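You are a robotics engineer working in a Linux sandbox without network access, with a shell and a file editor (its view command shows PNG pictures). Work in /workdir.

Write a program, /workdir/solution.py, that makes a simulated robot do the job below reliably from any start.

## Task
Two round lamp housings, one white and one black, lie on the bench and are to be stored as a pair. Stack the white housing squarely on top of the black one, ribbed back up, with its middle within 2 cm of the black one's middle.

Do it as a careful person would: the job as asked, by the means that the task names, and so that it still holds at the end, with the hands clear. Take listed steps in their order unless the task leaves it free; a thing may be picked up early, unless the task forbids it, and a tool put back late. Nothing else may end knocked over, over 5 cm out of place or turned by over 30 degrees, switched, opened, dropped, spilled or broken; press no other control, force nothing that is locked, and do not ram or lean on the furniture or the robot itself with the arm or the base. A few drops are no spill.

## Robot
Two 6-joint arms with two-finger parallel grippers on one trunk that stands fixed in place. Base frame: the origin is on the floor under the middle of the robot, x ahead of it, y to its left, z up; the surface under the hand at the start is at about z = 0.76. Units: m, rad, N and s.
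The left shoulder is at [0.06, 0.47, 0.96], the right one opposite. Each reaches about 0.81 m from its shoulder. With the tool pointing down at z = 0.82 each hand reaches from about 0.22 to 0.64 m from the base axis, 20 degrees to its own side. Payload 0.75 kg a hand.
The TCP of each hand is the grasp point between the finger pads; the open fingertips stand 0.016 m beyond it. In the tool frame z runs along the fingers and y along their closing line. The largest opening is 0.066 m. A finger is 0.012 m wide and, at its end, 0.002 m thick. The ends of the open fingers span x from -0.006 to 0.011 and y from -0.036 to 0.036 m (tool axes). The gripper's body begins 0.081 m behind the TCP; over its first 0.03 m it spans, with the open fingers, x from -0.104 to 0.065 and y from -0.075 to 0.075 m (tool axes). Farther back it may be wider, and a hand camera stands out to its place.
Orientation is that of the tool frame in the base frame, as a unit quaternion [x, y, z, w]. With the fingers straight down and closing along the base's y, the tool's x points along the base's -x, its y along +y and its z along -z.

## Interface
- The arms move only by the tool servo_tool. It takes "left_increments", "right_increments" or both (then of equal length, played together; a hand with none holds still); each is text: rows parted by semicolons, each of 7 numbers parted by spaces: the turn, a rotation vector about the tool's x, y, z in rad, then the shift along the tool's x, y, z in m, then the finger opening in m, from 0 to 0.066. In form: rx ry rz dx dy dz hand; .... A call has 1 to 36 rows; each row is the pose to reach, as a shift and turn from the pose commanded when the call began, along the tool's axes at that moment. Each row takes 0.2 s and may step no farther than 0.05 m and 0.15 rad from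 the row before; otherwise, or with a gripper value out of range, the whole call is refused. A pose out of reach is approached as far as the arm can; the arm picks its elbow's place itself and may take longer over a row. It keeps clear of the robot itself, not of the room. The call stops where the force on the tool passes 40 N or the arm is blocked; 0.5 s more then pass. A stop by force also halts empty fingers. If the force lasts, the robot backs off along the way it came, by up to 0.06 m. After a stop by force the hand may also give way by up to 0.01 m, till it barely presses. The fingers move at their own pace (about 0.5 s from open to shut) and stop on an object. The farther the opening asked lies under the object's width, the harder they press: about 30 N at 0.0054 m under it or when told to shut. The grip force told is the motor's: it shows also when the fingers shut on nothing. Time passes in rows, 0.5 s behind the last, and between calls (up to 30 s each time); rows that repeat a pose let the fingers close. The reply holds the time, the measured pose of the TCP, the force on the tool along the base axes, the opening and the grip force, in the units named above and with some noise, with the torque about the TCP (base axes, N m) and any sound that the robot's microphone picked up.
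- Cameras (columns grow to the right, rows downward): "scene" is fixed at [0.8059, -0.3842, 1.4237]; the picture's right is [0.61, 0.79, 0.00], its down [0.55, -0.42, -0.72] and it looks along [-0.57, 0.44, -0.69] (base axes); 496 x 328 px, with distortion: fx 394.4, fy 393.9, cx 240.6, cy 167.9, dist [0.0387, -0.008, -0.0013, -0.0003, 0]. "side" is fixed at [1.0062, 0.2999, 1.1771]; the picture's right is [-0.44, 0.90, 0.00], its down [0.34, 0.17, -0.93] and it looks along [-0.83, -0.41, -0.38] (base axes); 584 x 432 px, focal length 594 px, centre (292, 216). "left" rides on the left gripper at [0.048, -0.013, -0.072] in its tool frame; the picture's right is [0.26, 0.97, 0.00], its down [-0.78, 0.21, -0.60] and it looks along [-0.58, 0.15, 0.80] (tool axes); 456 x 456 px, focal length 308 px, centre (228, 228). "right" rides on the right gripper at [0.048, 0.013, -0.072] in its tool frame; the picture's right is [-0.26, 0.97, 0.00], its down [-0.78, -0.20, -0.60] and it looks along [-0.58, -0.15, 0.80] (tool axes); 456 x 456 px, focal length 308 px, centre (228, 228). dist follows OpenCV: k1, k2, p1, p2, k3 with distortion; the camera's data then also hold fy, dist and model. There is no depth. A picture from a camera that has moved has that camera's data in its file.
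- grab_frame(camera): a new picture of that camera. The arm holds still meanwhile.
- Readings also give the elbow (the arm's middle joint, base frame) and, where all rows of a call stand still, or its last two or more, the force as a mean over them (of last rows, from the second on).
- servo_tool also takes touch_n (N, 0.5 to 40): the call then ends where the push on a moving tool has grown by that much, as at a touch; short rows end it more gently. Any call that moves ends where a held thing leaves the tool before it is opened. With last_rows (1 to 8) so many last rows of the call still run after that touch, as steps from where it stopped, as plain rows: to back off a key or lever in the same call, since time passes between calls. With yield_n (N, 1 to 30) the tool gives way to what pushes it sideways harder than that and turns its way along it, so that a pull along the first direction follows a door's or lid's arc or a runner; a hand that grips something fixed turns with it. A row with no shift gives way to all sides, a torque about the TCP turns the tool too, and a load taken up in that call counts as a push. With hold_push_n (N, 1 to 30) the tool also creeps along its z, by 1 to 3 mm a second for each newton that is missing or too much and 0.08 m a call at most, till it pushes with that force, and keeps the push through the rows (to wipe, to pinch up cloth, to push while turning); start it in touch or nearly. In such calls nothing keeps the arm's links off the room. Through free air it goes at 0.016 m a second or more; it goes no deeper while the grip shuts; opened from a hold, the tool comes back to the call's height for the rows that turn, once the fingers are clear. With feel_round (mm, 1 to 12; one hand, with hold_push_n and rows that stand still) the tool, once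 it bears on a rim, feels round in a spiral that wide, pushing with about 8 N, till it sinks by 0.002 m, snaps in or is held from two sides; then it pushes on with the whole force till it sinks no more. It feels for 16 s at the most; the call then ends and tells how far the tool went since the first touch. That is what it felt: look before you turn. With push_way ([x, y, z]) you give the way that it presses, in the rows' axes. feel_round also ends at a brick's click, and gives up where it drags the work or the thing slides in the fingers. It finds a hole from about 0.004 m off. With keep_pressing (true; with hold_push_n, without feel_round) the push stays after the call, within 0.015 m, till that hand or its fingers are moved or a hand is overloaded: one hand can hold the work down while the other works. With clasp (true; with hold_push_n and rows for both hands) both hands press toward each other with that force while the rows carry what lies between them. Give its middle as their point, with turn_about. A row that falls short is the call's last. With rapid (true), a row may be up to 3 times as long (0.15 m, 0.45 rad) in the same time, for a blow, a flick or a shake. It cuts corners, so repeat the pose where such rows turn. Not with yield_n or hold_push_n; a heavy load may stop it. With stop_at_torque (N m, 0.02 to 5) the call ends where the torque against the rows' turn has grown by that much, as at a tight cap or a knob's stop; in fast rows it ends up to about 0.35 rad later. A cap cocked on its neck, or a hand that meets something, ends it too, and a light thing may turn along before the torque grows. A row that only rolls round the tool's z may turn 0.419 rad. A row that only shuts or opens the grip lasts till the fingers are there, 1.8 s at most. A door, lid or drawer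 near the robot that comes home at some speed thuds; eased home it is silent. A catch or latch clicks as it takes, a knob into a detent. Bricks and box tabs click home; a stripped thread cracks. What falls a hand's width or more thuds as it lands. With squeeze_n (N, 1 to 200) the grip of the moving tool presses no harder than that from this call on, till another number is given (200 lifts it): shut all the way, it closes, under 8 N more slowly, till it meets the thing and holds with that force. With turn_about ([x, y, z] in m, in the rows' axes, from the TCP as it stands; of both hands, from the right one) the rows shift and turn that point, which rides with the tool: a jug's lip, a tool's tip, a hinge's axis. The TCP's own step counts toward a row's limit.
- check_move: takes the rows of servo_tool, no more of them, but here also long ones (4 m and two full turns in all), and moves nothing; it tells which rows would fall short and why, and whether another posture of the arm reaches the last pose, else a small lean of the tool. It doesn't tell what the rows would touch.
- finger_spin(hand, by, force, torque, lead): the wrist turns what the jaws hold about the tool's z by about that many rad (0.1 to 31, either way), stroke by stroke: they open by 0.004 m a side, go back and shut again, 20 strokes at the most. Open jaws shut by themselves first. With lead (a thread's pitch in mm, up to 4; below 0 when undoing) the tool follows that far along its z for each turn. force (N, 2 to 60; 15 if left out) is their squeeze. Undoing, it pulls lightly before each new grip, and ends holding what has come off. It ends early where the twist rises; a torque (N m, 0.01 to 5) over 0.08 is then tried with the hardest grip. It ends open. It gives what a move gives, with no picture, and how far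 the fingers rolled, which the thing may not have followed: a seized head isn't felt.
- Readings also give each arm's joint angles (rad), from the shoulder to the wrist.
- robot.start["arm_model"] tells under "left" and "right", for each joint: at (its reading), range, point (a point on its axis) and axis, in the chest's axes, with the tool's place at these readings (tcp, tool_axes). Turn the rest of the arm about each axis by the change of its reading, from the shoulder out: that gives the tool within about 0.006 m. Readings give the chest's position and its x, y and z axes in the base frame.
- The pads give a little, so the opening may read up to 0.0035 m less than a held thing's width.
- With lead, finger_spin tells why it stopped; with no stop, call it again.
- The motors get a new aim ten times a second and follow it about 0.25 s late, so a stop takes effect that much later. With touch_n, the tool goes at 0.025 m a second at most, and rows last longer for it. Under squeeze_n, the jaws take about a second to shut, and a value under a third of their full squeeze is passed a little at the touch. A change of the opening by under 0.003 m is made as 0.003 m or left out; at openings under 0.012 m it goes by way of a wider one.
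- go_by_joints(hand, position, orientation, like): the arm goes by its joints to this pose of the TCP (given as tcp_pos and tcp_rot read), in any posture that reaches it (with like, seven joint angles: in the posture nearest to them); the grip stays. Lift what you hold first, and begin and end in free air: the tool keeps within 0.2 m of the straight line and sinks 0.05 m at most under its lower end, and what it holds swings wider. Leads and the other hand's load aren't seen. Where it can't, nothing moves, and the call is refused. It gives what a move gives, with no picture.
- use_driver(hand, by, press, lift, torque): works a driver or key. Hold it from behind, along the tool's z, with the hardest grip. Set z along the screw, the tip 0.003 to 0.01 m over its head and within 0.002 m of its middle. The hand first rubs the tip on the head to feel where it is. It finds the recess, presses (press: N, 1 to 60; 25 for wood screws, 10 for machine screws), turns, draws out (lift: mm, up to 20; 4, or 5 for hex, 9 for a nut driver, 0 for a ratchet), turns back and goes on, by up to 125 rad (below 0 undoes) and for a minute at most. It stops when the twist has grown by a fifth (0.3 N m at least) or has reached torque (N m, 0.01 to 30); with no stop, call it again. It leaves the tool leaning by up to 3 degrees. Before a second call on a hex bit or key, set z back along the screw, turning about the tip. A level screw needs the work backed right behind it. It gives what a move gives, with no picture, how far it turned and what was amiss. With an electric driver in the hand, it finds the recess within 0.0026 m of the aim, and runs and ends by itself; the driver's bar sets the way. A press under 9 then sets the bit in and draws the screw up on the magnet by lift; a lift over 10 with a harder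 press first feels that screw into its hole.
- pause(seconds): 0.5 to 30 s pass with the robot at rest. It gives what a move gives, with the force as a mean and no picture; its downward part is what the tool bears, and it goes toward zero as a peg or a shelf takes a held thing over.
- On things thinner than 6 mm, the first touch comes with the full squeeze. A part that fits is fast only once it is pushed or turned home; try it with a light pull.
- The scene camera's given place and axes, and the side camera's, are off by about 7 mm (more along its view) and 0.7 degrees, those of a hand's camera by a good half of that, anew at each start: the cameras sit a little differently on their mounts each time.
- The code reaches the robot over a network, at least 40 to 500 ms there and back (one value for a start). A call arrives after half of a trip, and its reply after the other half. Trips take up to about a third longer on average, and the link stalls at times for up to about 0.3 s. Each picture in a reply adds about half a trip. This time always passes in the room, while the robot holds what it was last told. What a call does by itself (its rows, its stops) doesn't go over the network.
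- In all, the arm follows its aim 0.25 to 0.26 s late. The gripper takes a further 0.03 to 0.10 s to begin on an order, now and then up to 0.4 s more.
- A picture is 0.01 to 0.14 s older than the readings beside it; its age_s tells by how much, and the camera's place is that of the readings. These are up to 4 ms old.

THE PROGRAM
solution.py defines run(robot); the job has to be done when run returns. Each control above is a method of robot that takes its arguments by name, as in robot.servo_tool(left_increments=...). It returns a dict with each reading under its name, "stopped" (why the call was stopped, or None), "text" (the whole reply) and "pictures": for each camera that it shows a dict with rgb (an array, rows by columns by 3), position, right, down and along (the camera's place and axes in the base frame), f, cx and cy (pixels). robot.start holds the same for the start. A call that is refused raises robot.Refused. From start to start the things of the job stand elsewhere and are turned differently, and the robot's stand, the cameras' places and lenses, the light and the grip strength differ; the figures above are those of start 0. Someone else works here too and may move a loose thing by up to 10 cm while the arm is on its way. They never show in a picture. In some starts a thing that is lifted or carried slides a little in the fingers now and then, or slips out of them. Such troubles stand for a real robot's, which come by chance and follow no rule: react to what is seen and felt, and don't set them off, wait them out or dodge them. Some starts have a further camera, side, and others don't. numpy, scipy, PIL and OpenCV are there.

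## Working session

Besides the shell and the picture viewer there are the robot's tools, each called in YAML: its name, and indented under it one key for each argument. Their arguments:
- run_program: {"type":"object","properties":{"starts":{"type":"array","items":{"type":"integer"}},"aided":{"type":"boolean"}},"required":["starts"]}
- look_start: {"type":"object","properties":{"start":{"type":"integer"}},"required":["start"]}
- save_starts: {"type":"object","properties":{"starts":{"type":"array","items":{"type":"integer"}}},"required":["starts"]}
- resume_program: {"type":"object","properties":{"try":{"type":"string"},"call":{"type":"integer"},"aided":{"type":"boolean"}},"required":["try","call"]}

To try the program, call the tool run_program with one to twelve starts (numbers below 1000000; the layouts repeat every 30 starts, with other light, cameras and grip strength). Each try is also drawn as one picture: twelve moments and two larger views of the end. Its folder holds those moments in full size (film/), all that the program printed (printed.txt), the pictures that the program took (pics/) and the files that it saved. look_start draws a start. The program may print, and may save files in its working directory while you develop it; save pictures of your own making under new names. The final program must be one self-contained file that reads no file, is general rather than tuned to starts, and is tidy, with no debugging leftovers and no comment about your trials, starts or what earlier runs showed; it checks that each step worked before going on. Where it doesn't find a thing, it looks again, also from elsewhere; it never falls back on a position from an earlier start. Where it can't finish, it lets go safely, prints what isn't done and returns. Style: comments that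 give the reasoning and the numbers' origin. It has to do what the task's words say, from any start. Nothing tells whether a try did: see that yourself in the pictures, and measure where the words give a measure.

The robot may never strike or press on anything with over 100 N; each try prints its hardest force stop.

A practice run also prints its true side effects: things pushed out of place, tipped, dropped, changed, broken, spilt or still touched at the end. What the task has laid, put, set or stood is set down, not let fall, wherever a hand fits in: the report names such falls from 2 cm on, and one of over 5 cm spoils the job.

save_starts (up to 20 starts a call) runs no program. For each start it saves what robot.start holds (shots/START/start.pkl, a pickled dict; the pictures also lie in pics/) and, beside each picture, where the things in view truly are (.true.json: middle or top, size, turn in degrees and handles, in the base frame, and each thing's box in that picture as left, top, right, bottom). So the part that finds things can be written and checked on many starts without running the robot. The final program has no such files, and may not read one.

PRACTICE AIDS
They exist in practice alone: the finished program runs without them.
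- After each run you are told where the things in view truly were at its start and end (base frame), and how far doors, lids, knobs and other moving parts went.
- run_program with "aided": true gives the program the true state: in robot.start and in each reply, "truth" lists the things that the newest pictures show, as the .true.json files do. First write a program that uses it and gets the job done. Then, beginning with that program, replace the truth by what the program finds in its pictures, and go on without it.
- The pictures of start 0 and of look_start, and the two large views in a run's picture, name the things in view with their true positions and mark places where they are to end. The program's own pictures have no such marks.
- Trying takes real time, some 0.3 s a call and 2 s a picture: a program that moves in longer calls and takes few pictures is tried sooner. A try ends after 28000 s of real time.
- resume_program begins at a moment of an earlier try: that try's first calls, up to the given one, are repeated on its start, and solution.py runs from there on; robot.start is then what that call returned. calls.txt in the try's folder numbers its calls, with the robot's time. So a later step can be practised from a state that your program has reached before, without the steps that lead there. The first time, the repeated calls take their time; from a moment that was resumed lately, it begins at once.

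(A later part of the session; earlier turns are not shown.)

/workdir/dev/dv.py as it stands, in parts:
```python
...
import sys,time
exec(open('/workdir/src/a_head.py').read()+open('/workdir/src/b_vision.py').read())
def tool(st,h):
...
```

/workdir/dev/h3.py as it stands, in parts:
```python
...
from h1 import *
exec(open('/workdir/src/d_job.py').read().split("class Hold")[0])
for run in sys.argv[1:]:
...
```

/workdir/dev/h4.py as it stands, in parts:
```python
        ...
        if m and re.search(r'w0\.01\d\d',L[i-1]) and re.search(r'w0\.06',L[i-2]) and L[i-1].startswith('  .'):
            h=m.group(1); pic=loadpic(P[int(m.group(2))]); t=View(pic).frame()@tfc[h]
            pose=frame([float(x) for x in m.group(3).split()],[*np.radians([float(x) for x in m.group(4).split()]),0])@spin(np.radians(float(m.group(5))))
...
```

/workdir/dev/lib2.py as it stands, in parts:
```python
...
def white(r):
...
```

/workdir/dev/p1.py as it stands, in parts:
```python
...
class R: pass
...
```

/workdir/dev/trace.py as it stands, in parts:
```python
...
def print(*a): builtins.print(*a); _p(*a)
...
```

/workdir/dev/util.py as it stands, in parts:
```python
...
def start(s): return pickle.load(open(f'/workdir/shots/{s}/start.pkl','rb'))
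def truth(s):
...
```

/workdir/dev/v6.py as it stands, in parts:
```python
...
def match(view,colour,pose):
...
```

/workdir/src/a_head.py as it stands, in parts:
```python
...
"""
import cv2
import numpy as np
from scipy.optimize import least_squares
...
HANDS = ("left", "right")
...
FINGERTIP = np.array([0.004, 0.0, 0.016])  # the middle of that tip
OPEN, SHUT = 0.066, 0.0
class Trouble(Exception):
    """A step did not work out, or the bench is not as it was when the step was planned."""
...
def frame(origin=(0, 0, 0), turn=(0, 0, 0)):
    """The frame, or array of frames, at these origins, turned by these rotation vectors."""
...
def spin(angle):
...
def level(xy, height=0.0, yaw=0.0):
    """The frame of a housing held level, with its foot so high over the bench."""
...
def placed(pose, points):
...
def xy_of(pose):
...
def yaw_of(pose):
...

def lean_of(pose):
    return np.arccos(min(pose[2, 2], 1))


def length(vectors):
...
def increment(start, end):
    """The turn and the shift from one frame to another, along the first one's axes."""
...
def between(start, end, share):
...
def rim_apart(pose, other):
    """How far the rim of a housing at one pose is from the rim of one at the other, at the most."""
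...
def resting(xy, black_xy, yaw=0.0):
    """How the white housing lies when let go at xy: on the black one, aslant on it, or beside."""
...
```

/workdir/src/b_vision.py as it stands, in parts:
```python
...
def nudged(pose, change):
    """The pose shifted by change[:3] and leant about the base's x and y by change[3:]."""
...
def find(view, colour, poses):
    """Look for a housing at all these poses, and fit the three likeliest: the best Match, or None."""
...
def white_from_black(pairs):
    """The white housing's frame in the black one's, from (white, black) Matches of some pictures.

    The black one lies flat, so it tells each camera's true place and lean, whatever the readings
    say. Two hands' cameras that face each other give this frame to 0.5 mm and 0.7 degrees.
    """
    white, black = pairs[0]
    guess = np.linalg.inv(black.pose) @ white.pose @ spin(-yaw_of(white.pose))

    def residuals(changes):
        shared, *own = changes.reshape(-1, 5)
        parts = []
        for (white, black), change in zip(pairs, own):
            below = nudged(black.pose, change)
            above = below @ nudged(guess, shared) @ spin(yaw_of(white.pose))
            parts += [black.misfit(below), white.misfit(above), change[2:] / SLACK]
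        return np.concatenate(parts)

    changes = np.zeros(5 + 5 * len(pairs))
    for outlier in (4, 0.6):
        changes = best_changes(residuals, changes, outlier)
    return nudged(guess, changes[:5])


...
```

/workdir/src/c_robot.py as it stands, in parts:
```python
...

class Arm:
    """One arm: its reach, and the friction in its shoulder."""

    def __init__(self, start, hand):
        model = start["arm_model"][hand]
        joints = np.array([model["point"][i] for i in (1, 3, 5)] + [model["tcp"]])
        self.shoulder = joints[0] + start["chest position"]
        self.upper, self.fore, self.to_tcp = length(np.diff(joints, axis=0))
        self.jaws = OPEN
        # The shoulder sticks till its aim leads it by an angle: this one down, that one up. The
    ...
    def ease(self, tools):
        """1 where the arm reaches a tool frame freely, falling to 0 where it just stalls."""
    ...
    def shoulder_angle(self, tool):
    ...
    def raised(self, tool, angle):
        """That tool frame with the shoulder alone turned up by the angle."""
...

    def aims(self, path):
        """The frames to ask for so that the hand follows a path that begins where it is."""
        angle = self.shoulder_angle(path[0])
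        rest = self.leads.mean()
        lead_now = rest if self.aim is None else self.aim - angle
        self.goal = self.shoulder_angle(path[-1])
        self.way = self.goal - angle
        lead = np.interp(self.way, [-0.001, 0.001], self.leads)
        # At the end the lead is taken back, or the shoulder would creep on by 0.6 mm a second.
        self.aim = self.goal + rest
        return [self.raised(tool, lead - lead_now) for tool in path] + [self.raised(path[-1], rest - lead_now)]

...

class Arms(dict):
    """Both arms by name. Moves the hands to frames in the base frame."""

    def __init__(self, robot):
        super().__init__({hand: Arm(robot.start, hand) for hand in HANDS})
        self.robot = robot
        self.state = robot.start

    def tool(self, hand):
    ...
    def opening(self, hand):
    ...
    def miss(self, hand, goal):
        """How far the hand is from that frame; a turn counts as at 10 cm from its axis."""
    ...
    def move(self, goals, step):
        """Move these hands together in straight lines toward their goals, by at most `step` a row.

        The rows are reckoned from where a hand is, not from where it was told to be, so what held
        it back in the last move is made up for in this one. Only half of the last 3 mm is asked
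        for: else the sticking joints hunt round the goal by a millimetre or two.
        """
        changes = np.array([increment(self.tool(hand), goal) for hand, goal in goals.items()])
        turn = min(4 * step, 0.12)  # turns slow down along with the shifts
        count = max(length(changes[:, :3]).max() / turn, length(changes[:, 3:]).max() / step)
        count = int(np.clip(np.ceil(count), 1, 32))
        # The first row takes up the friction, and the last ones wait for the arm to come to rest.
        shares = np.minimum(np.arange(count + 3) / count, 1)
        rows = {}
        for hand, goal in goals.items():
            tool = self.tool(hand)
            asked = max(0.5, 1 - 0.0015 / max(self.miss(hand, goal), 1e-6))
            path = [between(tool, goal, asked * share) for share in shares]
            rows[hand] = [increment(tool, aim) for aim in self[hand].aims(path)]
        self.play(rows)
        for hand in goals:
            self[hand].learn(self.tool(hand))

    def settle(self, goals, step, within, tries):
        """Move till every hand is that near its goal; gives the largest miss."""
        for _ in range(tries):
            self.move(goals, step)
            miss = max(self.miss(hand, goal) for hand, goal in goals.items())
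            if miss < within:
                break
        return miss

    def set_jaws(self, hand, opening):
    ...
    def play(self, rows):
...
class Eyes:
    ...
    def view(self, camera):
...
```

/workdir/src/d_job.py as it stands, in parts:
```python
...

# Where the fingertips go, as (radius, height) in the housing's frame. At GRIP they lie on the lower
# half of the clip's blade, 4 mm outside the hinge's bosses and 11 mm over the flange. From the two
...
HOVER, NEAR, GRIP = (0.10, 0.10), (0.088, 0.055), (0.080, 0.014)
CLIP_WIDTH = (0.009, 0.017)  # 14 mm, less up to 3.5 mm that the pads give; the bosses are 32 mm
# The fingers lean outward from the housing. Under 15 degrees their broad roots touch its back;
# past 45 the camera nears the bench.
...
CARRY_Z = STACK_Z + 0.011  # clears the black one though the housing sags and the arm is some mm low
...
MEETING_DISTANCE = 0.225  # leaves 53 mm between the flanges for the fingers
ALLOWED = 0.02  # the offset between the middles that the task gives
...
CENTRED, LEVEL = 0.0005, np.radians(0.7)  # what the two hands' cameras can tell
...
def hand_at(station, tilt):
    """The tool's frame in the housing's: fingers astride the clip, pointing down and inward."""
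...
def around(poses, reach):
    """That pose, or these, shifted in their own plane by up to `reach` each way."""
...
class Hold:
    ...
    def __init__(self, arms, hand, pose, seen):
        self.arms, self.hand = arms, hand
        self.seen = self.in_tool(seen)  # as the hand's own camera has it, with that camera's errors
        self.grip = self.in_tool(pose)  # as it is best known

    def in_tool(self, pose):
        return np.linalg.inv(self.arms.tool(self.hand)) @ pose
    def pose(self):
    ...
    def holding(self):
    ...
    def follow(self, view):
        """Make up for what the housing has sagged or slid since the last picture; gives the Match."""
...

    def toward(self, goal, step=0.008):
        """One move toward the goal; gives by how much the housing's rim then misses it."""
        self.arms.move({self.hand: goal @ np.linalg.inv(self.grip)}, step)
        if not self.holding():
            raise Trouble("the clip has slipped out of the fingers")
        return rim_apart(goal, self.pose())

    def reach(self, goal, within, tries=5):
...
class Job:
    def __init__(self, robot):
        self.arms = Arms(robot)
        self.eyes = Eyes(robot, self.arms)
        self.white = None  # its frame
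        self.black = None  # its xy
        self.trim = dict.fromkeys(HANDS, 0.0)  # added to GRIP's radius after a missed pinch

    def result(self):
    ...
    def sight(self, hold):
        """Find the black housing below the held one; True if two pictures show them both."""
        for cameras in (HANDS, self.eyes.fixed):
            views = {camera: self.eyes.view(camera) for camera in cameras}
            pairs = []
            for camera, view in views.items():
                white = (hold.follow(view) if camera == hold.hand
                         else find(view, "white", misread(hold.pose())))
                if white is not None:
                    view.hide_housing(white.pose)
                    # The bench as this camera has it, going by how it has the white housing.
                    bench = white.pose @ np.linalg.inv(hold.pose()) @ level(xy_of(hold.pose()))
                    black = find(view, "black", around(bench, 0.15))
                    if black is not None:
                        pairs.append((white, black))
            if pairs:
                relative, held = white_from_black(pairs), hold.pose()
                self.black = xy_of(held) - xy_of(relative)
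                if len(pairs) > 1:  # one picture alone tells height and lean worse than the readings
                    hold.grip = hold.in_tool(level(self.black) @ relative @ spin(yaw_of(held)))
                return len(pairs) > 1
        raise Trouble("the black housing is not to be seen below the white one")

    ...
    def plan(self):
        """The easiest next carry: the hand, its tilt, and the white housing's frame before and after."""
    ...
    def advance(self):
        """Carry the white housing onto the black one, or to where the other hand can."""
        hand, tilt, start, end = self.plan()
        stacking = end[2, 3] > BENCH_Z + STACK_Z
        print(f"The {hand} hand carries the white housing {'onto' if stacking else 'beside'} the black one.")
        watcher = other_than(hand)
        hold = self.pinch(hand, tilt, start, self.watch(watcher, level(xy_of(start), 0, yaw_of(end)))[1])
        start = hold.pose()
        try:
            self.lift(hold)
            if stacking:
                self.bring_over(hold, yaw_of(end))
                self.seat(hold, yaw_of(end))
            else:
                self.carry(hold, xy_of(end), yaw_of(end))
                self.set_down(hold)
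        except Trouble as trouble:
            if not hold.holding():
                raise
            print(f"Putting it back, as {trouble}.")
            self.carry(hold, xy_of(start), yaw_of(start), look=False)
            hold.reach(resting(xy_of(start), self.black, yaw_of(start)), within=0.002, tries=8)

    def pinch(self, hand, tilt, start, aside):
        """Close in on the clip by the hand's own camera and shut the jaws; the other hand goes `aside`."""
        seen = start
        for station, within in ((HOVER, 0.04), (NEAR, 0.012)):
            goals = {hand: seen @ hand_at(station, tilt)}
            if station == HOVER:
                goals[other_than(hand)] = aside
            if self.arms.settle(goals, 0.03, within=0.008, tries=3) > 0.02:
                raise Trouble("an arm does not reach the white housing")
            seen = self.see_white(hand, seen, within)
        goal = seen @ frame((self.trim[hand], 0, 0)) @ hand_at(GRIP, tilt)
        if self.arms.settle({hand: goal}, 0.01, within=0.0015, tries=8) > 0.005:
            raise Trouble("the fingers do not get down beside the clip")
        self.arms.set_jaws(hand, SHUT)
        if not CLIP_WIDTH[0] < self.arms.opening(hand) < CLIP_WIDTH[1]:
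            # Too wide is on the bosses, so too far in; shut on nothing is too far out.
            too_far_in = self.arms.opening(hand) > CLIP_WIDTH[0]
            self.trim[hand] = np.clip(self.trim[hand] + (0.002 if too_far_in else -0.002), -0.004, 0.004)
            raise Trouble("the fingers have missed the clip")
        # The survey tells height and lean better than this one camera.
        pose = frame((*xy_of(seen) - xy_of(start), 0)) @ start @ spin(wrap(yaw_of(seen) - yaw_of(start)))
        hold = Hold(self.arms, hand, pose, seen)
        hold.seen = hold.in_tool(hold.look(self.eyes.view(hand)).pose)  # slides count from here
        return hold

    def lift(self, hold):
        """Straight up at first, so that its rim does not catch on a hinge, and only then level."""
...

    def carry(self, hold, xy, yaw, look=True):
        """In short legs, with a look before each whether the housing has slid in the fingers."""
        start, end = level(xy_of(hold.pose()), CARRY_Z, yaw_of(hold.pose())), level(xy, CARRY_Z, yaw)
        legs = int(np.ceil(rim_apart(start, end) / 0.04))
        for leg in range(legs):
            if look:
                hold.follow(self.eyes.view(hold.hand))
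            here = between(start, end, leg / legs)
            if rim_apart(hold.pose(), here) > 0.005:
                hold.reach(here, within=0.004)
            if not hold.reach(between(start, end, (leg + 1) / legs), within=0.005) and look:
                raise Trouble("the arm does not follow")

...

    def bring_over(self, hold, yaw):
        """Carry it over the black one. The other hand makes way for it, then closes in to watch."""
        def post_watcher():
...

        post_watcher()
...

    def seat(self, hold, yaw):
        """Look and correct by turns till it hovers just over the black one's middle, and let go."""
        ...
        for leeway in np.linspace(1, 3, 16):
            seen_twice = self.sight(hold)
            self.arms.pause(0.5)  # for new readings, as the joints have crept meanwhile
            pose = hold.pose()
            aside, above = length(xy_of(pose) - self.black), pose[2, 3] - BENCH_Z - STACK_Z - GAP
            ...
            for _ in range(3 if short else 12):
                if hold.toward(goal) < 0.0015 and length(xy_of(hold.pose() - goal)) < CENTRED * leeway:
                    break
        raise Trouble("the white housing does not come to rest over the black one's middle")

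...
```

View /workdir/dev/tmp.png

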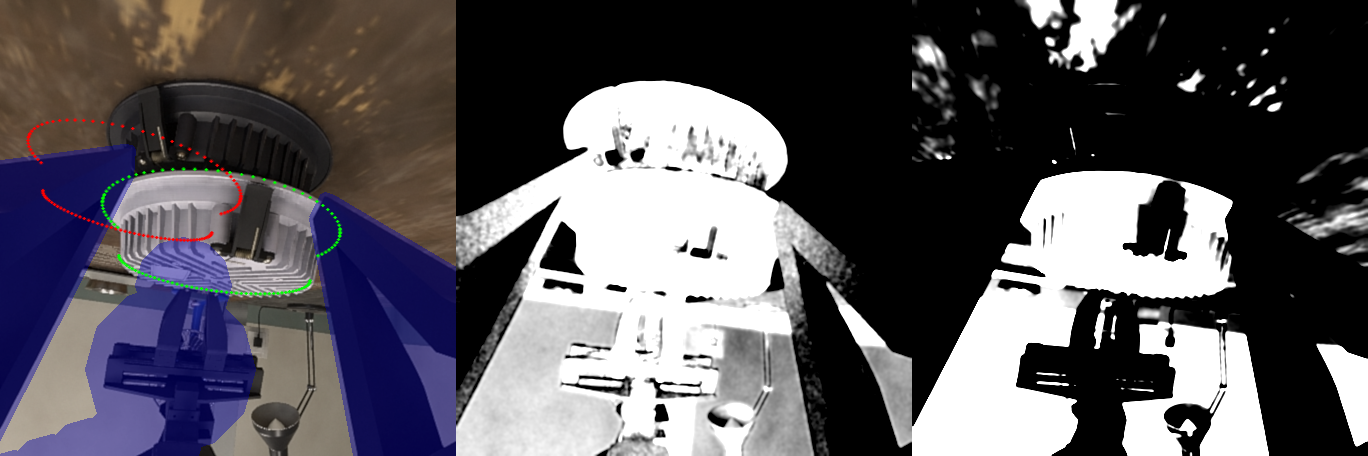

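```bash
cd /workdir/dev && python3 - <<'EOF'
s=open('h4.py').read()
s=s.replace("            h=m.group(1); pic=","""            if int(m.group(2)) not in P: continue
            c=[re.match(r'  fit (left|right)#(\\d+) white \\[(.*?)\\] lean \\[(.*?)\\] yaw (-?\\d+) (\\S+)',k) for k in L[i:i+4]]
            m=max([x for x in c if x and x.group(2)==m.group(2)],key=lambda x:int(x.group(6).split('/')[0]))
            h=m.group(1); pic=""")
open('h4.py','w').write(s)
EOF
python3 h4.py $(cd ../runs; ls -d 017* 018* 019*) | cut -c1-130 | sed -n '12,40p'
```

```text
11 019_start11 r 286_right.png r 79.1 z 15.3 tilt 23 ('0.0128', '26') sag [0.1, -0.0] [-1.1] [ 2.8  0.  -2.9] 45/49
12 019_start13 l /021_left.png r 83.3 z 14.8 tilt 18 ('0.0128', '28') sag [-0.0, -0.4] [-1.1] [-1.  -2.4 -8.2] 29/35
13 019_start14 l /015_left.png r 82.4 z 13.8 tilt 15 ('0.0126', '33') sag [0.6, 0.9] [0.5] [-1.1  2.1  1. ] 29/37
14 019_start14 l /046_left.png r 82.8 z 13.4 tilt 15 ('0.0126', '33') sag [-13.0, -28.1] [-30.1] [-1.1  2.1  1. ] 32/37
15 019_start14 l /127_left.png r 80.1 z 14.7 tilt 19 ('0.0126', '33') sag [0.6, 0.7] [-0.6] [-1.1  2.1  1. ] 35/41
16 019_start15 l /015_left.png r 80.5 z 15.0 tilt 19 ('0.0126', '32') sag [] [] [-7.2  2.5 11.1] 33/45
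17 019_start15 l /044_left.png r 80.5 z 15.1 tilt 20 ('0.0126', '32') sag [0.8, -2.5] [-2.5] [-7.2  2.5 11.1] 33/44
18 019_start15 l /075_left.png r 79.2 z 15.4 tilt 15 ('0.0126', '32') sag [1.1, 0.9] [0.5] [-7.2  2.5 11.1] 36/45
19 019_start15 r 121_right.png r 81.8 z 11.7 tilt 25 ('0.0126', '32') sag [2.1, 1.7] [0.5] [ 5.7  0.9 -6.1] 31/42
20 019_start16 l /015_left.png r 78.3 z 18.1 tilt 38 ('0.0128', '20') sag [0.1, 0.2] [-1.8] [ 1.8  4.3 -1.8] 51/59
21 019_start18 l /015_left.png r 80.4 z 15.5 tilt 13 ('0.0128', '30') sag [-0.3, -0.3] [-0.9] [ 4.2  0.4 -0.6] 33/45
22 019_start19 l /032_left.png r 81.0 z 12.6 tilt 14 ('0.0126', '26') sag [0.7, 0.9] [-0.7] [-3.7  0.9  7.4] 30/38
23 019_start5 l /018_left.png r 80.2 z 13.5 tilt 15 ('0.0127', '27') sag [0.7, 0.8] [-0.2] [0.5 5.7 6.8] 41/49
24 019_start7 l /015_left.png r 78.9 z 15.9 tilt 19 ('0.0127', '33') sag [-0.1, -0.4] [-0.3] [ 7.8  1.4 -2.9] 37/50
25 019_start7 r 069_right.png r 79.7 z 15.6 tilt 25 ('0.0127', '33') sag [0.5, 0.2] [0.2] [-0.   1.3 -2.6] 43/47
26 019_start8 l /033_left.png r 84.1 z 14.1 tilt 14 ('0.0129', '25') sag [-3.8, -5.2] [-6.8] [ 6.2 -5.  -1.5] 26/37
27 019_start9 l /019_left.png r 81.0 z 13.8 tilt 15 ('0.0126', '29') sag [1.2, 1.2] [0.1] [ 2.3  1.5 -6.1] 28/36
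28 019_start9 l /097_left.png r 80.4 z 14.3 tilt 25 ('0.0126', '29') sag [0.0, -0.4] [-0.5] [ 2.3  1.5 -6.1] 40/41
29 019_start9 l /146_left.png r 80.5 z 12.6 tilt 23 ('0.0126', '29') sag [0.1, -0.2] [-0.9] [ 2.3  1.5 -6.1] 29/38
```

View /workdir/dev/tmp.png

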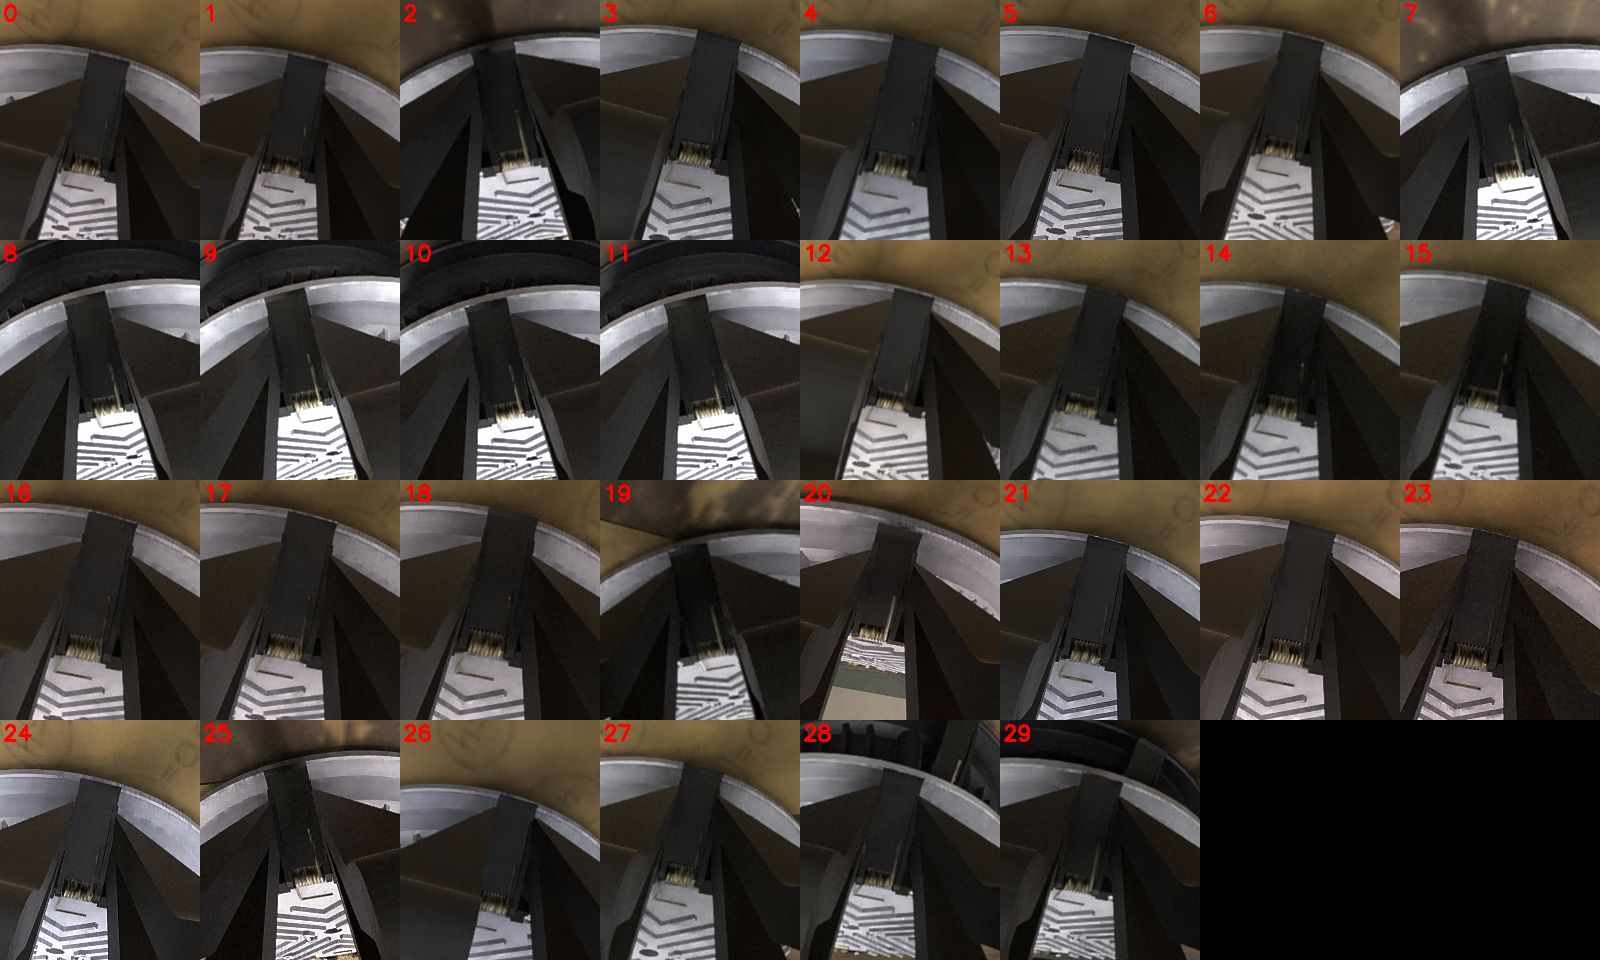

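```bash
cd /workdir/dev && cat > p2.py <<'EOF'
from util import *
exec(''.join(open(f).read() for f in sorted(glob.glob('/workdir/src/[a-d]_*.py'))))
class R: pass
T0=TILTS.copy()
for s in range(30):
    r=R(); r.start=start(s); tw,tb=truth(s)
    j=Job(r); W=j.white=level(tw['centre'][:2],0,np.radians(tw['yaw'])); j.black=np.array(tb['centre'][:2]); out='%2d %s'%(s,tw['centre'][:2])
    for t in T0:
        TILTS=np.array([t]); hand,tilt,a,b=j.plan()
        path=np.array([between(a,b,k) for k in np.linspace(0,1,5)])
        e=j.arms[hand].ease(path@hand_at(GRIP,tilt)); eh=j.arms[hand].ease(a@hand_at(HOVER,tilt))
        out+=' |%s%s %4.1f %4.1f %4.1f'%(hand[0],'D' if b[2,3]>0.78 else 'm',eh,e[0],e.min())
    print(out)
EOF
python3 p2.py; grep -h -A0 "plan (" ../runs/019_start19/trace.txt ../runs/019_start11/trace.txt ../runs/019_start14/trace.txt | cut -c1-40; grep -B1 "missed the clip" ../runs/019_start{19,11}/trace.txt | cut -c1-120
```

```text
 0 [0.468, 0.122] |lm  1.0  1.0  1.0 |lD  1.0  0.8  0.8 |lD  1.0  0.2  0.2 |lD  0.6 -0.3 -0.3 |lD  0.0 -0.5 -0.5 |lD -0.5  0.1  0.1 |lm -0.3  0.8  0.8
 1 [0.518, 0.172] |lD  1.0  1.0  1.0 |lD  1.0  0.9  0.9 |lD  1.0  0.4  0.4 |lD  0.8 -0.1 -0.1 |lD  0.3 -0.3 -0.6 |lD -0.1  0.2  0.2 |lD  0.0  0.7  0.7
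 2 [0.468, 0.422] |lD  1.0  1.0  0.9 |lD  1.0  1.0  0.5 |lD  1.0  0.9  0.6 |lD  1.0  1.0  1.0 |lD  1.0  1.0  1.0 |lD  1.0  1.0  1.0 |lD  1.0  1.0  1.0
 3 [0.518, 0.222] |lD  1.0  1.0  1.0 |lD  1.0  0.8  0.8 |lD  1.0  0.3  0.3 |lD  0.8  0.0 -0.0 |lD  0.4  0.1 -0.1 |lD  0.3  0.5  0.5 |lD  0.4  1.0  1.0
 4 [0.518, 0.172] |lm  1.0  1.0  1.0 |lm  1.0  0.9  0.9 |lm  1.0  0.4  0.4 |lD  0.8 -0.1 -0.1 |lD  0.3 -0.3 -0.3 |lD -0.1  0.2  0.1 |lD  0.0  0.7  0.4
 5 [0.468, 0.172] |lD  1.0  1.0  1.0 |lD  1.0  0.6  0.6 |lD  1.0  0.0  0.0 |lD  0.5 -0.5 -0.5 |lD -0.0 -0.2 -0.2 |lD -0.4  0.4  0.4 |lm -0.0  1.0  1.0
 6 [0.468, 0.322] |lD  1.0  0.9  0.9 |lD  1.0  0.5  0.5 |lD  1.0  0.3 -0.0 |lD  1.0  0.4  0.2 |lD  1.0  0.8  0.8 |lD  1.0  1.0  1.0 |lD  1.0  1.0  1.0
 7 [0.568, 0.172] |lm  1.0  1.0  1.0 |lm  1.0  1.0  1.0 |lm  1.0  0.8  0.8 |lD  1.0  0.3  0.3 |lD  0.6 -0.0 -0.1 |lD  0.2  0.0 -0.1 |lD  0.1  0.4  0.4
 8 [0.468, 0.322] |lD  1.0  0.9  0.9 |lD  1.0  0.5  0.4 |lD  1.0  0.3 -0.0 |lD  1.0  0.4  0.3 |lD  1.0  0.8  0.8 |lD  1.0  1.0  1.0 |lD  1.0  1.0  1.0
 9 [0.468, 0.172] |lD  1.0  1.0  1.0 |lD  1.0  0.6  0.6 |lD  1.0  0.0  0.0 |lD  0.5 -0.5 -0.5 |lD -0.0 -0.2 -0.2 |lD -0.4  0.4  0.2 |lm -0.0  1.0  1.0
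10 [0.518, 0.372] |lD  1.0  1.0  1.0 |lD  1.0  1.0  0.6 |lD  1.0  0.8  0.6 |lD  1.0  0.8  0.8 |lD  1.0  1.0  0.9 |lD  1.0  1.0  1.0 |lD  1.0  1.0  1.0
11 [0.518, 0.172] |lm  1.0  1.0  1.0 |lm  1.0  0.9  0.9 |lm  1.0  0.4  0.4 |lD  0.8 -0.1 -0.1 |lD  0.3 -0.3 -0.3 |lD -0.1  0.2  0.0 |lD  0.0  0.7  0.3
12 [0.518, 0.172] |lm  1.0  1.0  1.0 |lD  1.0  0.9  0.7 |lD  1.0  0.4  0.4 |lD  0.8 -0.1 -0.1 |lD  0.3 -0.3 -0.4 |lD -0.1  0.2  0.2 |lD  0.0  0.7  0.6
13 [0.568, 0.222] |lD  1.0  1.0  0.8 |lD  1.0  1.0  1.0 |lD  1.0  0.8  0.8 |lD  1.0  0.4  0.2 |lD  0.7  0.2 -0.1 |lD  0.5  0.3  0.3 |lD  0.5  0.8  0.8
14 [0.468, 0.172] |lD  1.0  1.0  1.0 |lD  1.0  0.6  0.6 |lD  1.0  0.0  0.0 |lD  0.5 -0.5 -0.5 |lD -0.0 -0.2 -0.2 |lD -0.4  0.4  0.4 |lm -0.0  1.0  1.0
15 [0.518, 0.172] |lm  1.0  1.0  1.0 |lD  1.0  0.9  0.9 |lD  1.0  0.4  0.4 |lD  0.8 -0.1 -0.1 |lD  0.3 -0.3 -0.5 |lD -0.1  0.2  0.2 |lD  0.0  0.7  0.7
16 [0.468, 0.422] |lm  1.0  1.0  0.7 |lD  1.0  1.0  0.6 |lD  1.0  0.9  0.7 |lD  1.0  1.0  0.6 |lD  1.0  1.0  1.0 |lD  1.0  1.0  1.0 |lD  1.0  1.0  1.0
17 [0.468, 0.422] |lD  1.0  1.0  0.8 |lD  1.0  1.0  0.6 |lD  1.0  0.9  0.8 |lD  1.0  1.0  1.0 |lD  1.0  1.0  1.0 |lD  1.0  1.0  1.0 |lD  1.0  1.0  1.0
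18 [0.468, 0.322] |lD  1.0  0.9  0.9 |lD  1.0  0.5  0.5 |lD  1.0  0.3  0.0 |lD  1.0  0.4  0.2 |lD  1.0  0.8  0.7 |lD  1.0  1.0  1.0 |lD  1.0  1.0  1.0
19 [0.468, 0.222] |lD  1.0  1.0  1.0 |lD  1.0  0.4  0.4 |lD  1.0 -0.0 -0.0 |lD  0.6 -0.2 -0.4 |lD  0.2  0.2  0.1 |lD  0.1  0.7  0.7 |lD  0.3  1.0  1.0
20 [0.568, 0.222] |lm  1.0  1.0  1.0 |lm  1.0  1.0  1.0 |lD  1.0  0.8  0.6 |lD  1.0  0.4  0.3 |lD  0.7  0.2 -0.2 |lD  0.5  0.3  0.3 |lD  0.5  0.8  0.7
21 [0.518, 0.172] |lm  1.0  1.0  1.0 |lm  1.0  0.9  0.9 |lD  1.0  0.4  0.4 |lD  0.8 -0.1 -0.1 |lD  0.3 -0.3 -0.4 |lD -0.1  0.2  0.1 |lD -0.0  0.7  0.5
22 [0.568, 0.172] |lm  1.0  1.0  1.0 |lm  1.0  1.0  1.0 |lm  1.0  0.8  0.8 |lD  1.0  0.3  0.3 |lD  0.6 -0.0 -0.1 |lD  0.2  0.0  0.0 |lD  0.1  0.4  0.4
23 [0.518, 0.172] |lm  1.0  1.0  1.0 |lm  1.0  0.9  0.9 |lD  1.0  0.4  0.4 |lD  0.8 -0.1 -0.1 |lD  0.3 -0.3 -0.4 |lD -0.1  0.2  0.2 |lD  0.0  0.7  0.5
24 [0.468, 0.222] |lD  1.0  1.0  1.0 |lD  1.0  0.4  0.4 |lD  1.0 -0.0 -0.0 |lD  0.6 -0.2 -0.4 |lD  0.2  0.2  0.2 |lD  0.1  0.7  0.7 |lD  0.3  1.0  1.0
25 [0.468, 0.122] |lm  1.0  1.0  1.0 |lm  1.0  0.8  0.8 |lD  1.0  0.2  0.2 |lD  0.6 -0.3 -0.3 |lD  0.0 -0.5 -0.5 |lD -0.5  0.1  0.1 |lm -0.3  0.8  0.8
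26 [0.518, 0.172] |lm  1.0  1.0  1.0 |lD  1.0  0.9  0.6 |lD  1.0  0.4  0.4 |lD  0.8 -0.1 -0.1 |lD  0.3 -0.3 -0.4 |lD -0.1  0.2  0.2 |lD  0.0  0.7  0.6
27 [0.518, 0.172] |lm  1.0  1.0  1.0 |lm  1.0  0.9  0.9 |lD  1.0  0.4  0.4 |lD  0.8 -0.1 -0.1 |lD  0.3 -0.3 -0.4 |lD -0.1  0.2  0.1 |lD  0.0  0.7  0.5
28 [0.518, 0.172] |lm  1.0  1.0  1.0 |lm  1.0  0.9  0.9 |lm  1.0  0.4  0.4 |lD  0.8 -0.1 -0.1 |lD  0.3 -0.3 -0.3 |lD -0.1  0.2  0.0 |lD  0.0  0.7  0.3
29 [0.518, 0.272] |lD  1.0  1.0  1.0 |lD  1.0  0.8  0.8 |lD  1.0  0.4  0.3 |lD  1.0  0.2 -0.2 |lD  0.7  0.4  0.3 |lD  0.7  0.8  0.8 |lD  0.8  1.0  1.0
  plan ('left', 15, '[0.4666 0.2146 0.76
--
  plan ('left', 15, '[0.4693 0.2081 0.76
--
  plan ('left', 20, '[0.5179 0.1733 0.76
--
  plan ('right', 25, '[0.442  0.0247 0.7
--
  plan ('right', 25, '[ 0.4546 -0.1868  
--
  plan ('right', 25, '[ 0.4535 -0.1865  
--
  plan ('right', 25, '[ 0.4527 -0.1866  
--
  plan ('right', 25, '[ 0.4528 -0.1884  
--
  plan ('right', 25, '[ 0.4481 -0.194   
--
  plan ('left', 15, '[0.4679 0.1652 0.76
--
  plan ('left', 15, '[0.4296 0.0742 0.76
--
  plan ('left', 20, '[0.4306 0.0936 0.76
--
  plan ('left', 20, '[0.4314 0.0725 0.76
../runs/019_start19/trace.txt-  .13 t=17.9 l [0.4093 0.2726 0.7945] w0.0354 g26 F[-5  4  2] [0.469, 0.222, 0.781] y140.0
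../runs/019_start19/trace.txt:Looking again, as the fingers have missed the clip.
--
../runs/019_start11/trace.txt-  .160 t=231.3 r [ 0.4797 -0.2705  0.8282] w0.0355 g26 F[4 2 0] [0.45, -0.195, 0.815] y111
../runs/019_start11/trace.txt:Looking again, as the fingers have missed the clip.
```

```bash
cd /workdir && python3 - <<'EOF'
p='src/a_head.py'
s=open(p).read()
s=s.replace("import cv2\n","from contextlib import suppress\n\nimport cv2\n")
s=s.replace('''def lean_of(pose):''','''def unturned(pose):
    return pose @ spin(-yaw_of(pose))


def lean_of(pose):''')
open(p,'w').write(s)

p='src/b_vision.py'
s=open(p).read()
s=s.replace("guess = np.linalg.inv(black.pose) @ white.pose @ spin(-yaw_of(white.pose))","guess = np.linalg.inv(unturned(black.pose)) @ unturned(white.pose)")
s=s.replace("above = below @ nudged(guess, shared)","above = unturned(below) @ nudged(guess, shared)")
open(p,'w').write(s)

p='src/c_robot.py'
s=open(p).read()
old=s[s.index("    def aims(self, path):"):s.index("class Arms(dict):")]
new='''    def lead(self, start, end):
        """The lead for a move; one of under 0.001 rad gets only a share of it."""
        way = self.shoulder_angle(end) - self.shoulder_angle(start)
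        return np.interp(way, [-0.001, 0.001], self.leads)

    def aims(self, path):
        """The frames to ask for so that the hand follows a path that begins where it is."""
        rest = self.leads.mean()
        now = rest if self.aim is None else self.aim - self.shoulder_angle(path[0])
        now = np.clip(now, rest - BAND / 2, rest + BAND / 2)
        lead = self.lead(path[0], path[-1])
        # At the end the lead is taken back, or the shoulder would creep on by 0.6 mm a second.
        return [self.raised(tool, lead - now) for tool in path] + [self.raised(path[-1], rest - now)]

    def learn(self, start, end, reached):
        """What the shoulder has fallen short by in a move is added to its lead that way."""
        start, end, reached = map(self.shoulder_angle, (start, end, reached))
        self.aim = end + self.leads.mean()
        if abs(end - start) > 0.001:
            up = int(end > start)
            self.leads[up] += end - reached
            band = np.clip(self.leads[1] - self.leads[0], 0, BAND)
            self.leads[up] = self.leads[1 - up] + (band if up else -band)


'''
s=s.replace(old,new)
s=s.replace('''class Arm:
''','''BAND = 0.06  # the most that friction in a shoulder makes up; beyond it the hand is held back


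class Arm:
''')
old=s[s.index("        rows = {}\n        for hand, goal in goals.items():"):s.index("    def settle(self")]
new='''        paths = {}
        for hand, goal in goals.items():
            asked = max(0.5, 1 - 0.0015 / max(self.miss(hand, goal), 1e-6))
            paths[hand] = [between(self.tool(hand), goal, asked * share) for share in shares]
        self.play({hand: [increment(path[0], aim) for aim in self[hand].aims(path)]
                   for hand, path in paths.items()})
        for hand, (start, *_, end) in paths.items():
            arm = self[hand]
            if "out of reach" in self.state["text"]:  # the call has ended early, with the lead still on
                arm.aim = arm.shoulder_angle(self.tool(hand)) + arm.lead(start, end)
            else:
                arm.learn(start, end, self.tool(hand))

'''
s=s.replace(old,new)
open(p,'w').write(s)

p='src/d_job.py'
s=open(p).read()
old=s[s.index("# Where the fingertips go"):s.index("# The fingers lean outward")]
new='''# Where the fingertips go, as (radius, height) in the housing's frame. From HOVER and NEAR the hand's
# camera has the whole housing between the open fingers. At GRIP the tips lie on the lower half of
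# the clip's blade, 11 mm over the flange and right against the two bosses of its hinge. 5 mm farther
# out the hold is too weak, and farther in the jaws would shut on the bosses. So they half close
# at BESIDE and go in from there, which at worst pushes the housing a few millimetres.
HOVER, NEAR, BESIDE, GRIP = (0.10, 0.10), (0.088, 0.055), (0.084, 0.015), (0.078, 0.014)
CLIP_WIDTH = (0.009, 0.017)  # 14 mm, less up to 3.5 mm that the pads give
HALF_SHUT = 0.022  # between the clip's width and the 32 mm across the bosses
'''
s=s.replace(old,new)
s=s.replace('''        self.trim = dict.fromkeys(HANDS, 0.0)  # added to GRIP's radius after a missed pinch\n''','')
s=s.replace('''        self.grip = self.in_tool(pose)  # as it is best known
''','''        self.grip = self.in_tool(pose)  # as it is best known
        self.first_grip = self.grip
''')
s=s.replace('''    def toward(self, goal, step=0.008):''','''    def check(self):
        """A hold that has given way by more than the wrist can well make up for is to be renewed."""
        if length(increment(self.first_grip, self.grip)[:2]) > np.radians(15):
            raise Trouble("the white housing has swung down in the fingers")

    def unswing(self):
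        """Reckon with the grip that is left once the bench has swung the housing back level."""
        tip = placed(np.linalg.inv(self.grip), [FINGERTIP])
        self.grip = frame(FINGERTIP - placed(self.first_grip, tip)[0]) @ self.first_grip

    def toward(self, goal, step=0.008):''')
s=s.replace('''                    # The bench as this camera has it, going by how it has the white housing.
                    bench = white.pose @ np.linalg.inv(hold.pose()) @ level(xy_of(hold.pose()))
                    black = find(view, "black", around(bench, 0.15))
''','''                    # This camera errs about the black one as it does about the white one.
                    expected = white.pose @ np.linalg.inv(hold.pose()) @ level(self.black)
                    black = find(view, "black", around(expected, 0.136))  # moved by up to 10 cm
''')
s=s.replace('''"""Find the black housing below the held one; True if two pictures show them both."""''','''"""Find the black housing from the held one; True if two pictures show them both."""''')
s=s.replace("is not to be seen below the white one","is not to be seen from the held one")
old=s[s.index("        start = hold.pose()\n        try:"):s.index("    def pinch(self")]
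new='''        try:
            self.lift(hold)
            if stacking:
                self.bring_over(hold, yaw_of(end))
                self.seat(hold, yaw_of(end))
                return
            self.carry(hold, xy_of(end), yaw_of(end))
        except Trouble as trouble:
            if not hold.holding():
                raise
            print(f"Setting it down, as {trouble}.")
        self.set_down(hold)

'''
s=s.replace(old,new)
old=s[s.index("        goal = seen @ frame((self.trim"):s.index("        # The survey tells height")]
new='''        for station, opening in ((BESIDE, HALF_SHUT), (GRIP, SHUT)):
            if self.arms.settle({hand: seen @ hand_at(station, tilt)}, 0.01, 0.0015, tries=6) > 0.005:
                raise Trouble("the fingers do not get beside the clip")
            self.arms.set_jaws(hand, opening)
        if not CLIP_WIDTH[0] < self.arms.opening(hand) < CLIP_WIDTH[1]:
            raise Trouble("the fingers have missed the clip")
'''
s=s.replace(old,new)
old=s[s.index("    def carry(self"):s.index("    def bring_over(self")]
new='''    def carry(self, hold, xy, yaw, careful=True):
        """In short legs, with a look before each whether the housing has slid in the fingers."""
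        start, end = level(xy_of(hold.pose()), CARRY_Z, yaw_of(hold.pose())), level(xy, CARRY_Z, yaw)
        legs = int(np.ceil(rim_apart(start, end) / 0.04))
        for leg in range(legs):
            hold.follow(self.eyes.view(hold.hand))
            if careful:
                hold.check()
            here = between(start, end, leg / legs)
            if rim_apart(hold.pose(), here) > 0.005:
                hold.reach(here, within=0.004)
            if not hold.reach(between(start, end, (leg + 1) / legs), within=0.005) and careful:
                raise Trouble("the arm does not follow")

    def set_down(self, hold):
        """Lower the housing onto the black one if it is over its middle, else onto the bench beside it."""
        with suppress(Trouble):
            self.sight(hold)
        away = xy_of(hold.pose()) - self.black
        if ALLOWED < length(away) < MEETING_DISTANCE - 0.02:
            with suppress(Trouble):
                spot = self.black + MEETING_DISTANCE * away / length(away)
                self.carry(hold, spot, yaw_of(hold.pose()), careful=False)
        hold.unswing()
        rest = resting(xy_of(hold.pose()), self.black, yaw_of(hold.pose()))
        for height, within in ((0.008, 0.005), (0, 0.002)):
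            with suppress(Trouble):
                if hold.holding():
                    hold.reach(frame((0, 0, height)) @ rest, within)

'''
s=s.replace(old,new)
s=s.replace('''            seen_twice = self.sight(hold)
''','''            seen_twice = self.sight(hold)
            hold.check()
''')
s=s.replace('''                if hold.toward(goal) < 0.0015 and length(xy_of(hold.pose() - goal)) < CENTRED * leeway:
                    break
''','''                miss = hold.toward(goal)
                if miss < 0.0015 * leeway and length(xy_of(hold.pose() - goal)) < CENTRED * leeway:
                    break
            if miss > 0.01:
                break
''')
open(p,'w').write(s)
EOF
dev/mk.sh; python3 -m pyflakes solution.py 2>/dev/null | head; cd dev; python3 p1.py | head -2
```

```text
 0 l t20 140>120 e0.7 w1.0 | again r t25 -65>-70 e1.0 w1.0 | moved  l t15 140>120 e1.0 w1.0 @0.43,-0.03; r t25 -60>-60 e1.0 w0.9 0.4s
 1 l t20 140>140 e1.0 w1.0 | again r t25 -65>-70 e1.0 w1.0 | moved  l t20 140>120 e0.9 w1.0 @0.40,0.03; r t25 -60>-60 e1.0 w1.0 0.4s
```

run_program:
  starts: [8,14]
  aided: true

```text
start 8: the program ran to its end; ended at 112 s after 79 calls; force stops 0; side effects: none; picture: runs/020_start8/film.png
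truly, at the start (base frame, m): downlight housing middle [0.468, 0.322, 0.781], turned 140.0 degrees; downlight housing middle [0.37, -0.048, 0.78], turned -118.0 degrees; spring clip middle [0.333, -0.118, 0.783], turned to -0.0 degrees (shut 0.0, open 145.0); spring clip middle [0.407, 0.022, 0.783], turned to -0.0 degrees (shut 0.0, open 145.0); spring clip middle [0.408, 0.373, 0.785], turned to -0.0 degrees (shut 0.0, open 145.0); spring clip middle [0.529, 0.271, 0.783], turned to -0.0 degrees (shut 0.0, open 145.0)
truly, at the end (base frame, m): downlight housing middle [0.37, -0.048, 0.819], turned 64.0 degrees; downlight housing middle [0.37, -0.048, 0.78], turned -118.0 degrees; spring clip middle [0.336, -0.119, 0.822], turned to -0.0 degrees (shut 0.0, open 145.0); spring clip middle [0.404, 0.023, 0.822], turned to -0.0 degrees (shut 0.0, open 145.0); spring clip middle [0.333, -0.118, 0.783], turned to -0.0 degrees (shut 0.0, open 145.0); spring clip middle [0.407, 0.022, 0.783], turned to -0.0 degrees (shut 0.0, open 145.0); polybag middle [0.375, -0.546, 0.76]
truly, parts that move: spring clip turns from 0 (shut) to 145 (open) degrees: -0 at the start, -0 to -0 on the way, -0 at the end; spring clip turns from 0 (shut) to 145 (open) degrees: -0 at the start, -0 to -0 on the way, -0 at the end; spring clip turns from 0 (shut) to 145 (open) degrees: -0 at the start, -0 to -0 on the way, -0 at the end; spring clip turns from 0 (shut) to 145 (open) degrees: -0 at the start, -0 to -0 on the way, -0 at the end; spring clip turns from 0 (shut) to 145 (open) degrees: -0 at the start, -0 to -0 on the way, -0 at the end; spring clip turns from 0 (shut) to 145 (open) degrees: -0 at the start, -0 to -0 on the way, -0 at the end; spring clip turns from 0 (shut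) to 145 (open) degrees: -0 at the start, -0 to -0 on the way, -0 at the end; spring clip turns from 0 (shut) to 145 (open) degrees: -0 at the start, -0 to -0 on the way, -0 at the end
The left hand carries the white housing onto the black one.
Done: the white housing lies on the black one, 0 mm off its middle and 1 degrees off level.

start 14: the program ran to its end; ended at 207 s after 155 calls; force stops 0; side effects: none; picture: runs/020_start14/film.png
truly, at the start (base frame, m): downlight housing middle [0.468, 0.172, 0.781], turned 140.0 degrees; downlight housing middle [0.314, -0.169, 0.78], turned -92.0 degrees; spring clip middle [0.311, -0.248, 0.783], turned to -0.0 degrees (shut 0.0, open 145.0); spring clip middle [0.316, -0.09, 0.783], turned to -0.0 degrees (shut 0.0, open 145.0); spring clip middle [0.408, 0.223, 0.785], turned to -0.0 degrees (shut 0.0, open 145.0); spring clip middle [0.529, 0.121, 0.783], turned to -0.0 degrees (shut 0.0, open 145.0)
truly, at the end (base frame, m): downlight housing middle [0.315, -0.169, 0.819], turned 142.0 degrees; downlight housing middle [0.314, -0.169, 0.78], turned -92.0 degrees; spring clip middle [0.377, -0.218, 0.822], turned to -0.0 degrees (shut 0.0, open 145.0); spring clip middle [0.252, -0.12, 0.822], turned to -0.0 degrees (shut 0.0, open 145.0); spring clip middle [0.311, -0.248, 0.783], turned to -0.0 degrees (shut 0.0, open 145.0); spring clip middle [0.316, -0.09, 0.783], turned to -0.0 degrees (shut 0.0, open 145.0)
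truly, parts that move: spring clip turns from 0 (shut) to 145 (open) degrees: -0 at the start, -0 to -0 on the way, -0 at the end; spring clip turns from 0 (shut) to 145 (open) degrees: -0 at the start, -0 to -0 on the way, -0 at the end; spring clip turns from 0 (shut) to 145 (open) degrees: -0 at the start, -0 to -0 on the way, -0 at the end; spring clip turns from 0 (shut) to 145 (open) degrees: -0 at the start, -0 to -0 on the way, -0 at the end; spring clip turns from 0 (shut) to 145 (open) degrees: -0 at the start, -0 to -0 on the way, -0 at the end; spring clip turns from 0 (shut) to 145 (open) degrees: -0 at the start, -0 to -0 on the way, -0 at the end; spring clip turns from 0 (shut) to 145 (open) degrees: -0 at the start, -0 to -0 on the way, -0 at the end; spring clip turns from 0 (shut) to 145 (open) degrees: -0 at the start, -0 to -0 on the way, -0 at the end
The left hand carries the white housing beside the black one.
The right hand carries the white housing onto the black one.
Looking again, as the fingers do not get beside the clip.
The left hand carries the white housing onto the black one.
Looking again, as the fingers do not get beside the clip.
The right hand carries the white housing onto the black one.
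Done: the white housing lies on the black one, 1 mm off its middle and 1 degrees off level.
```

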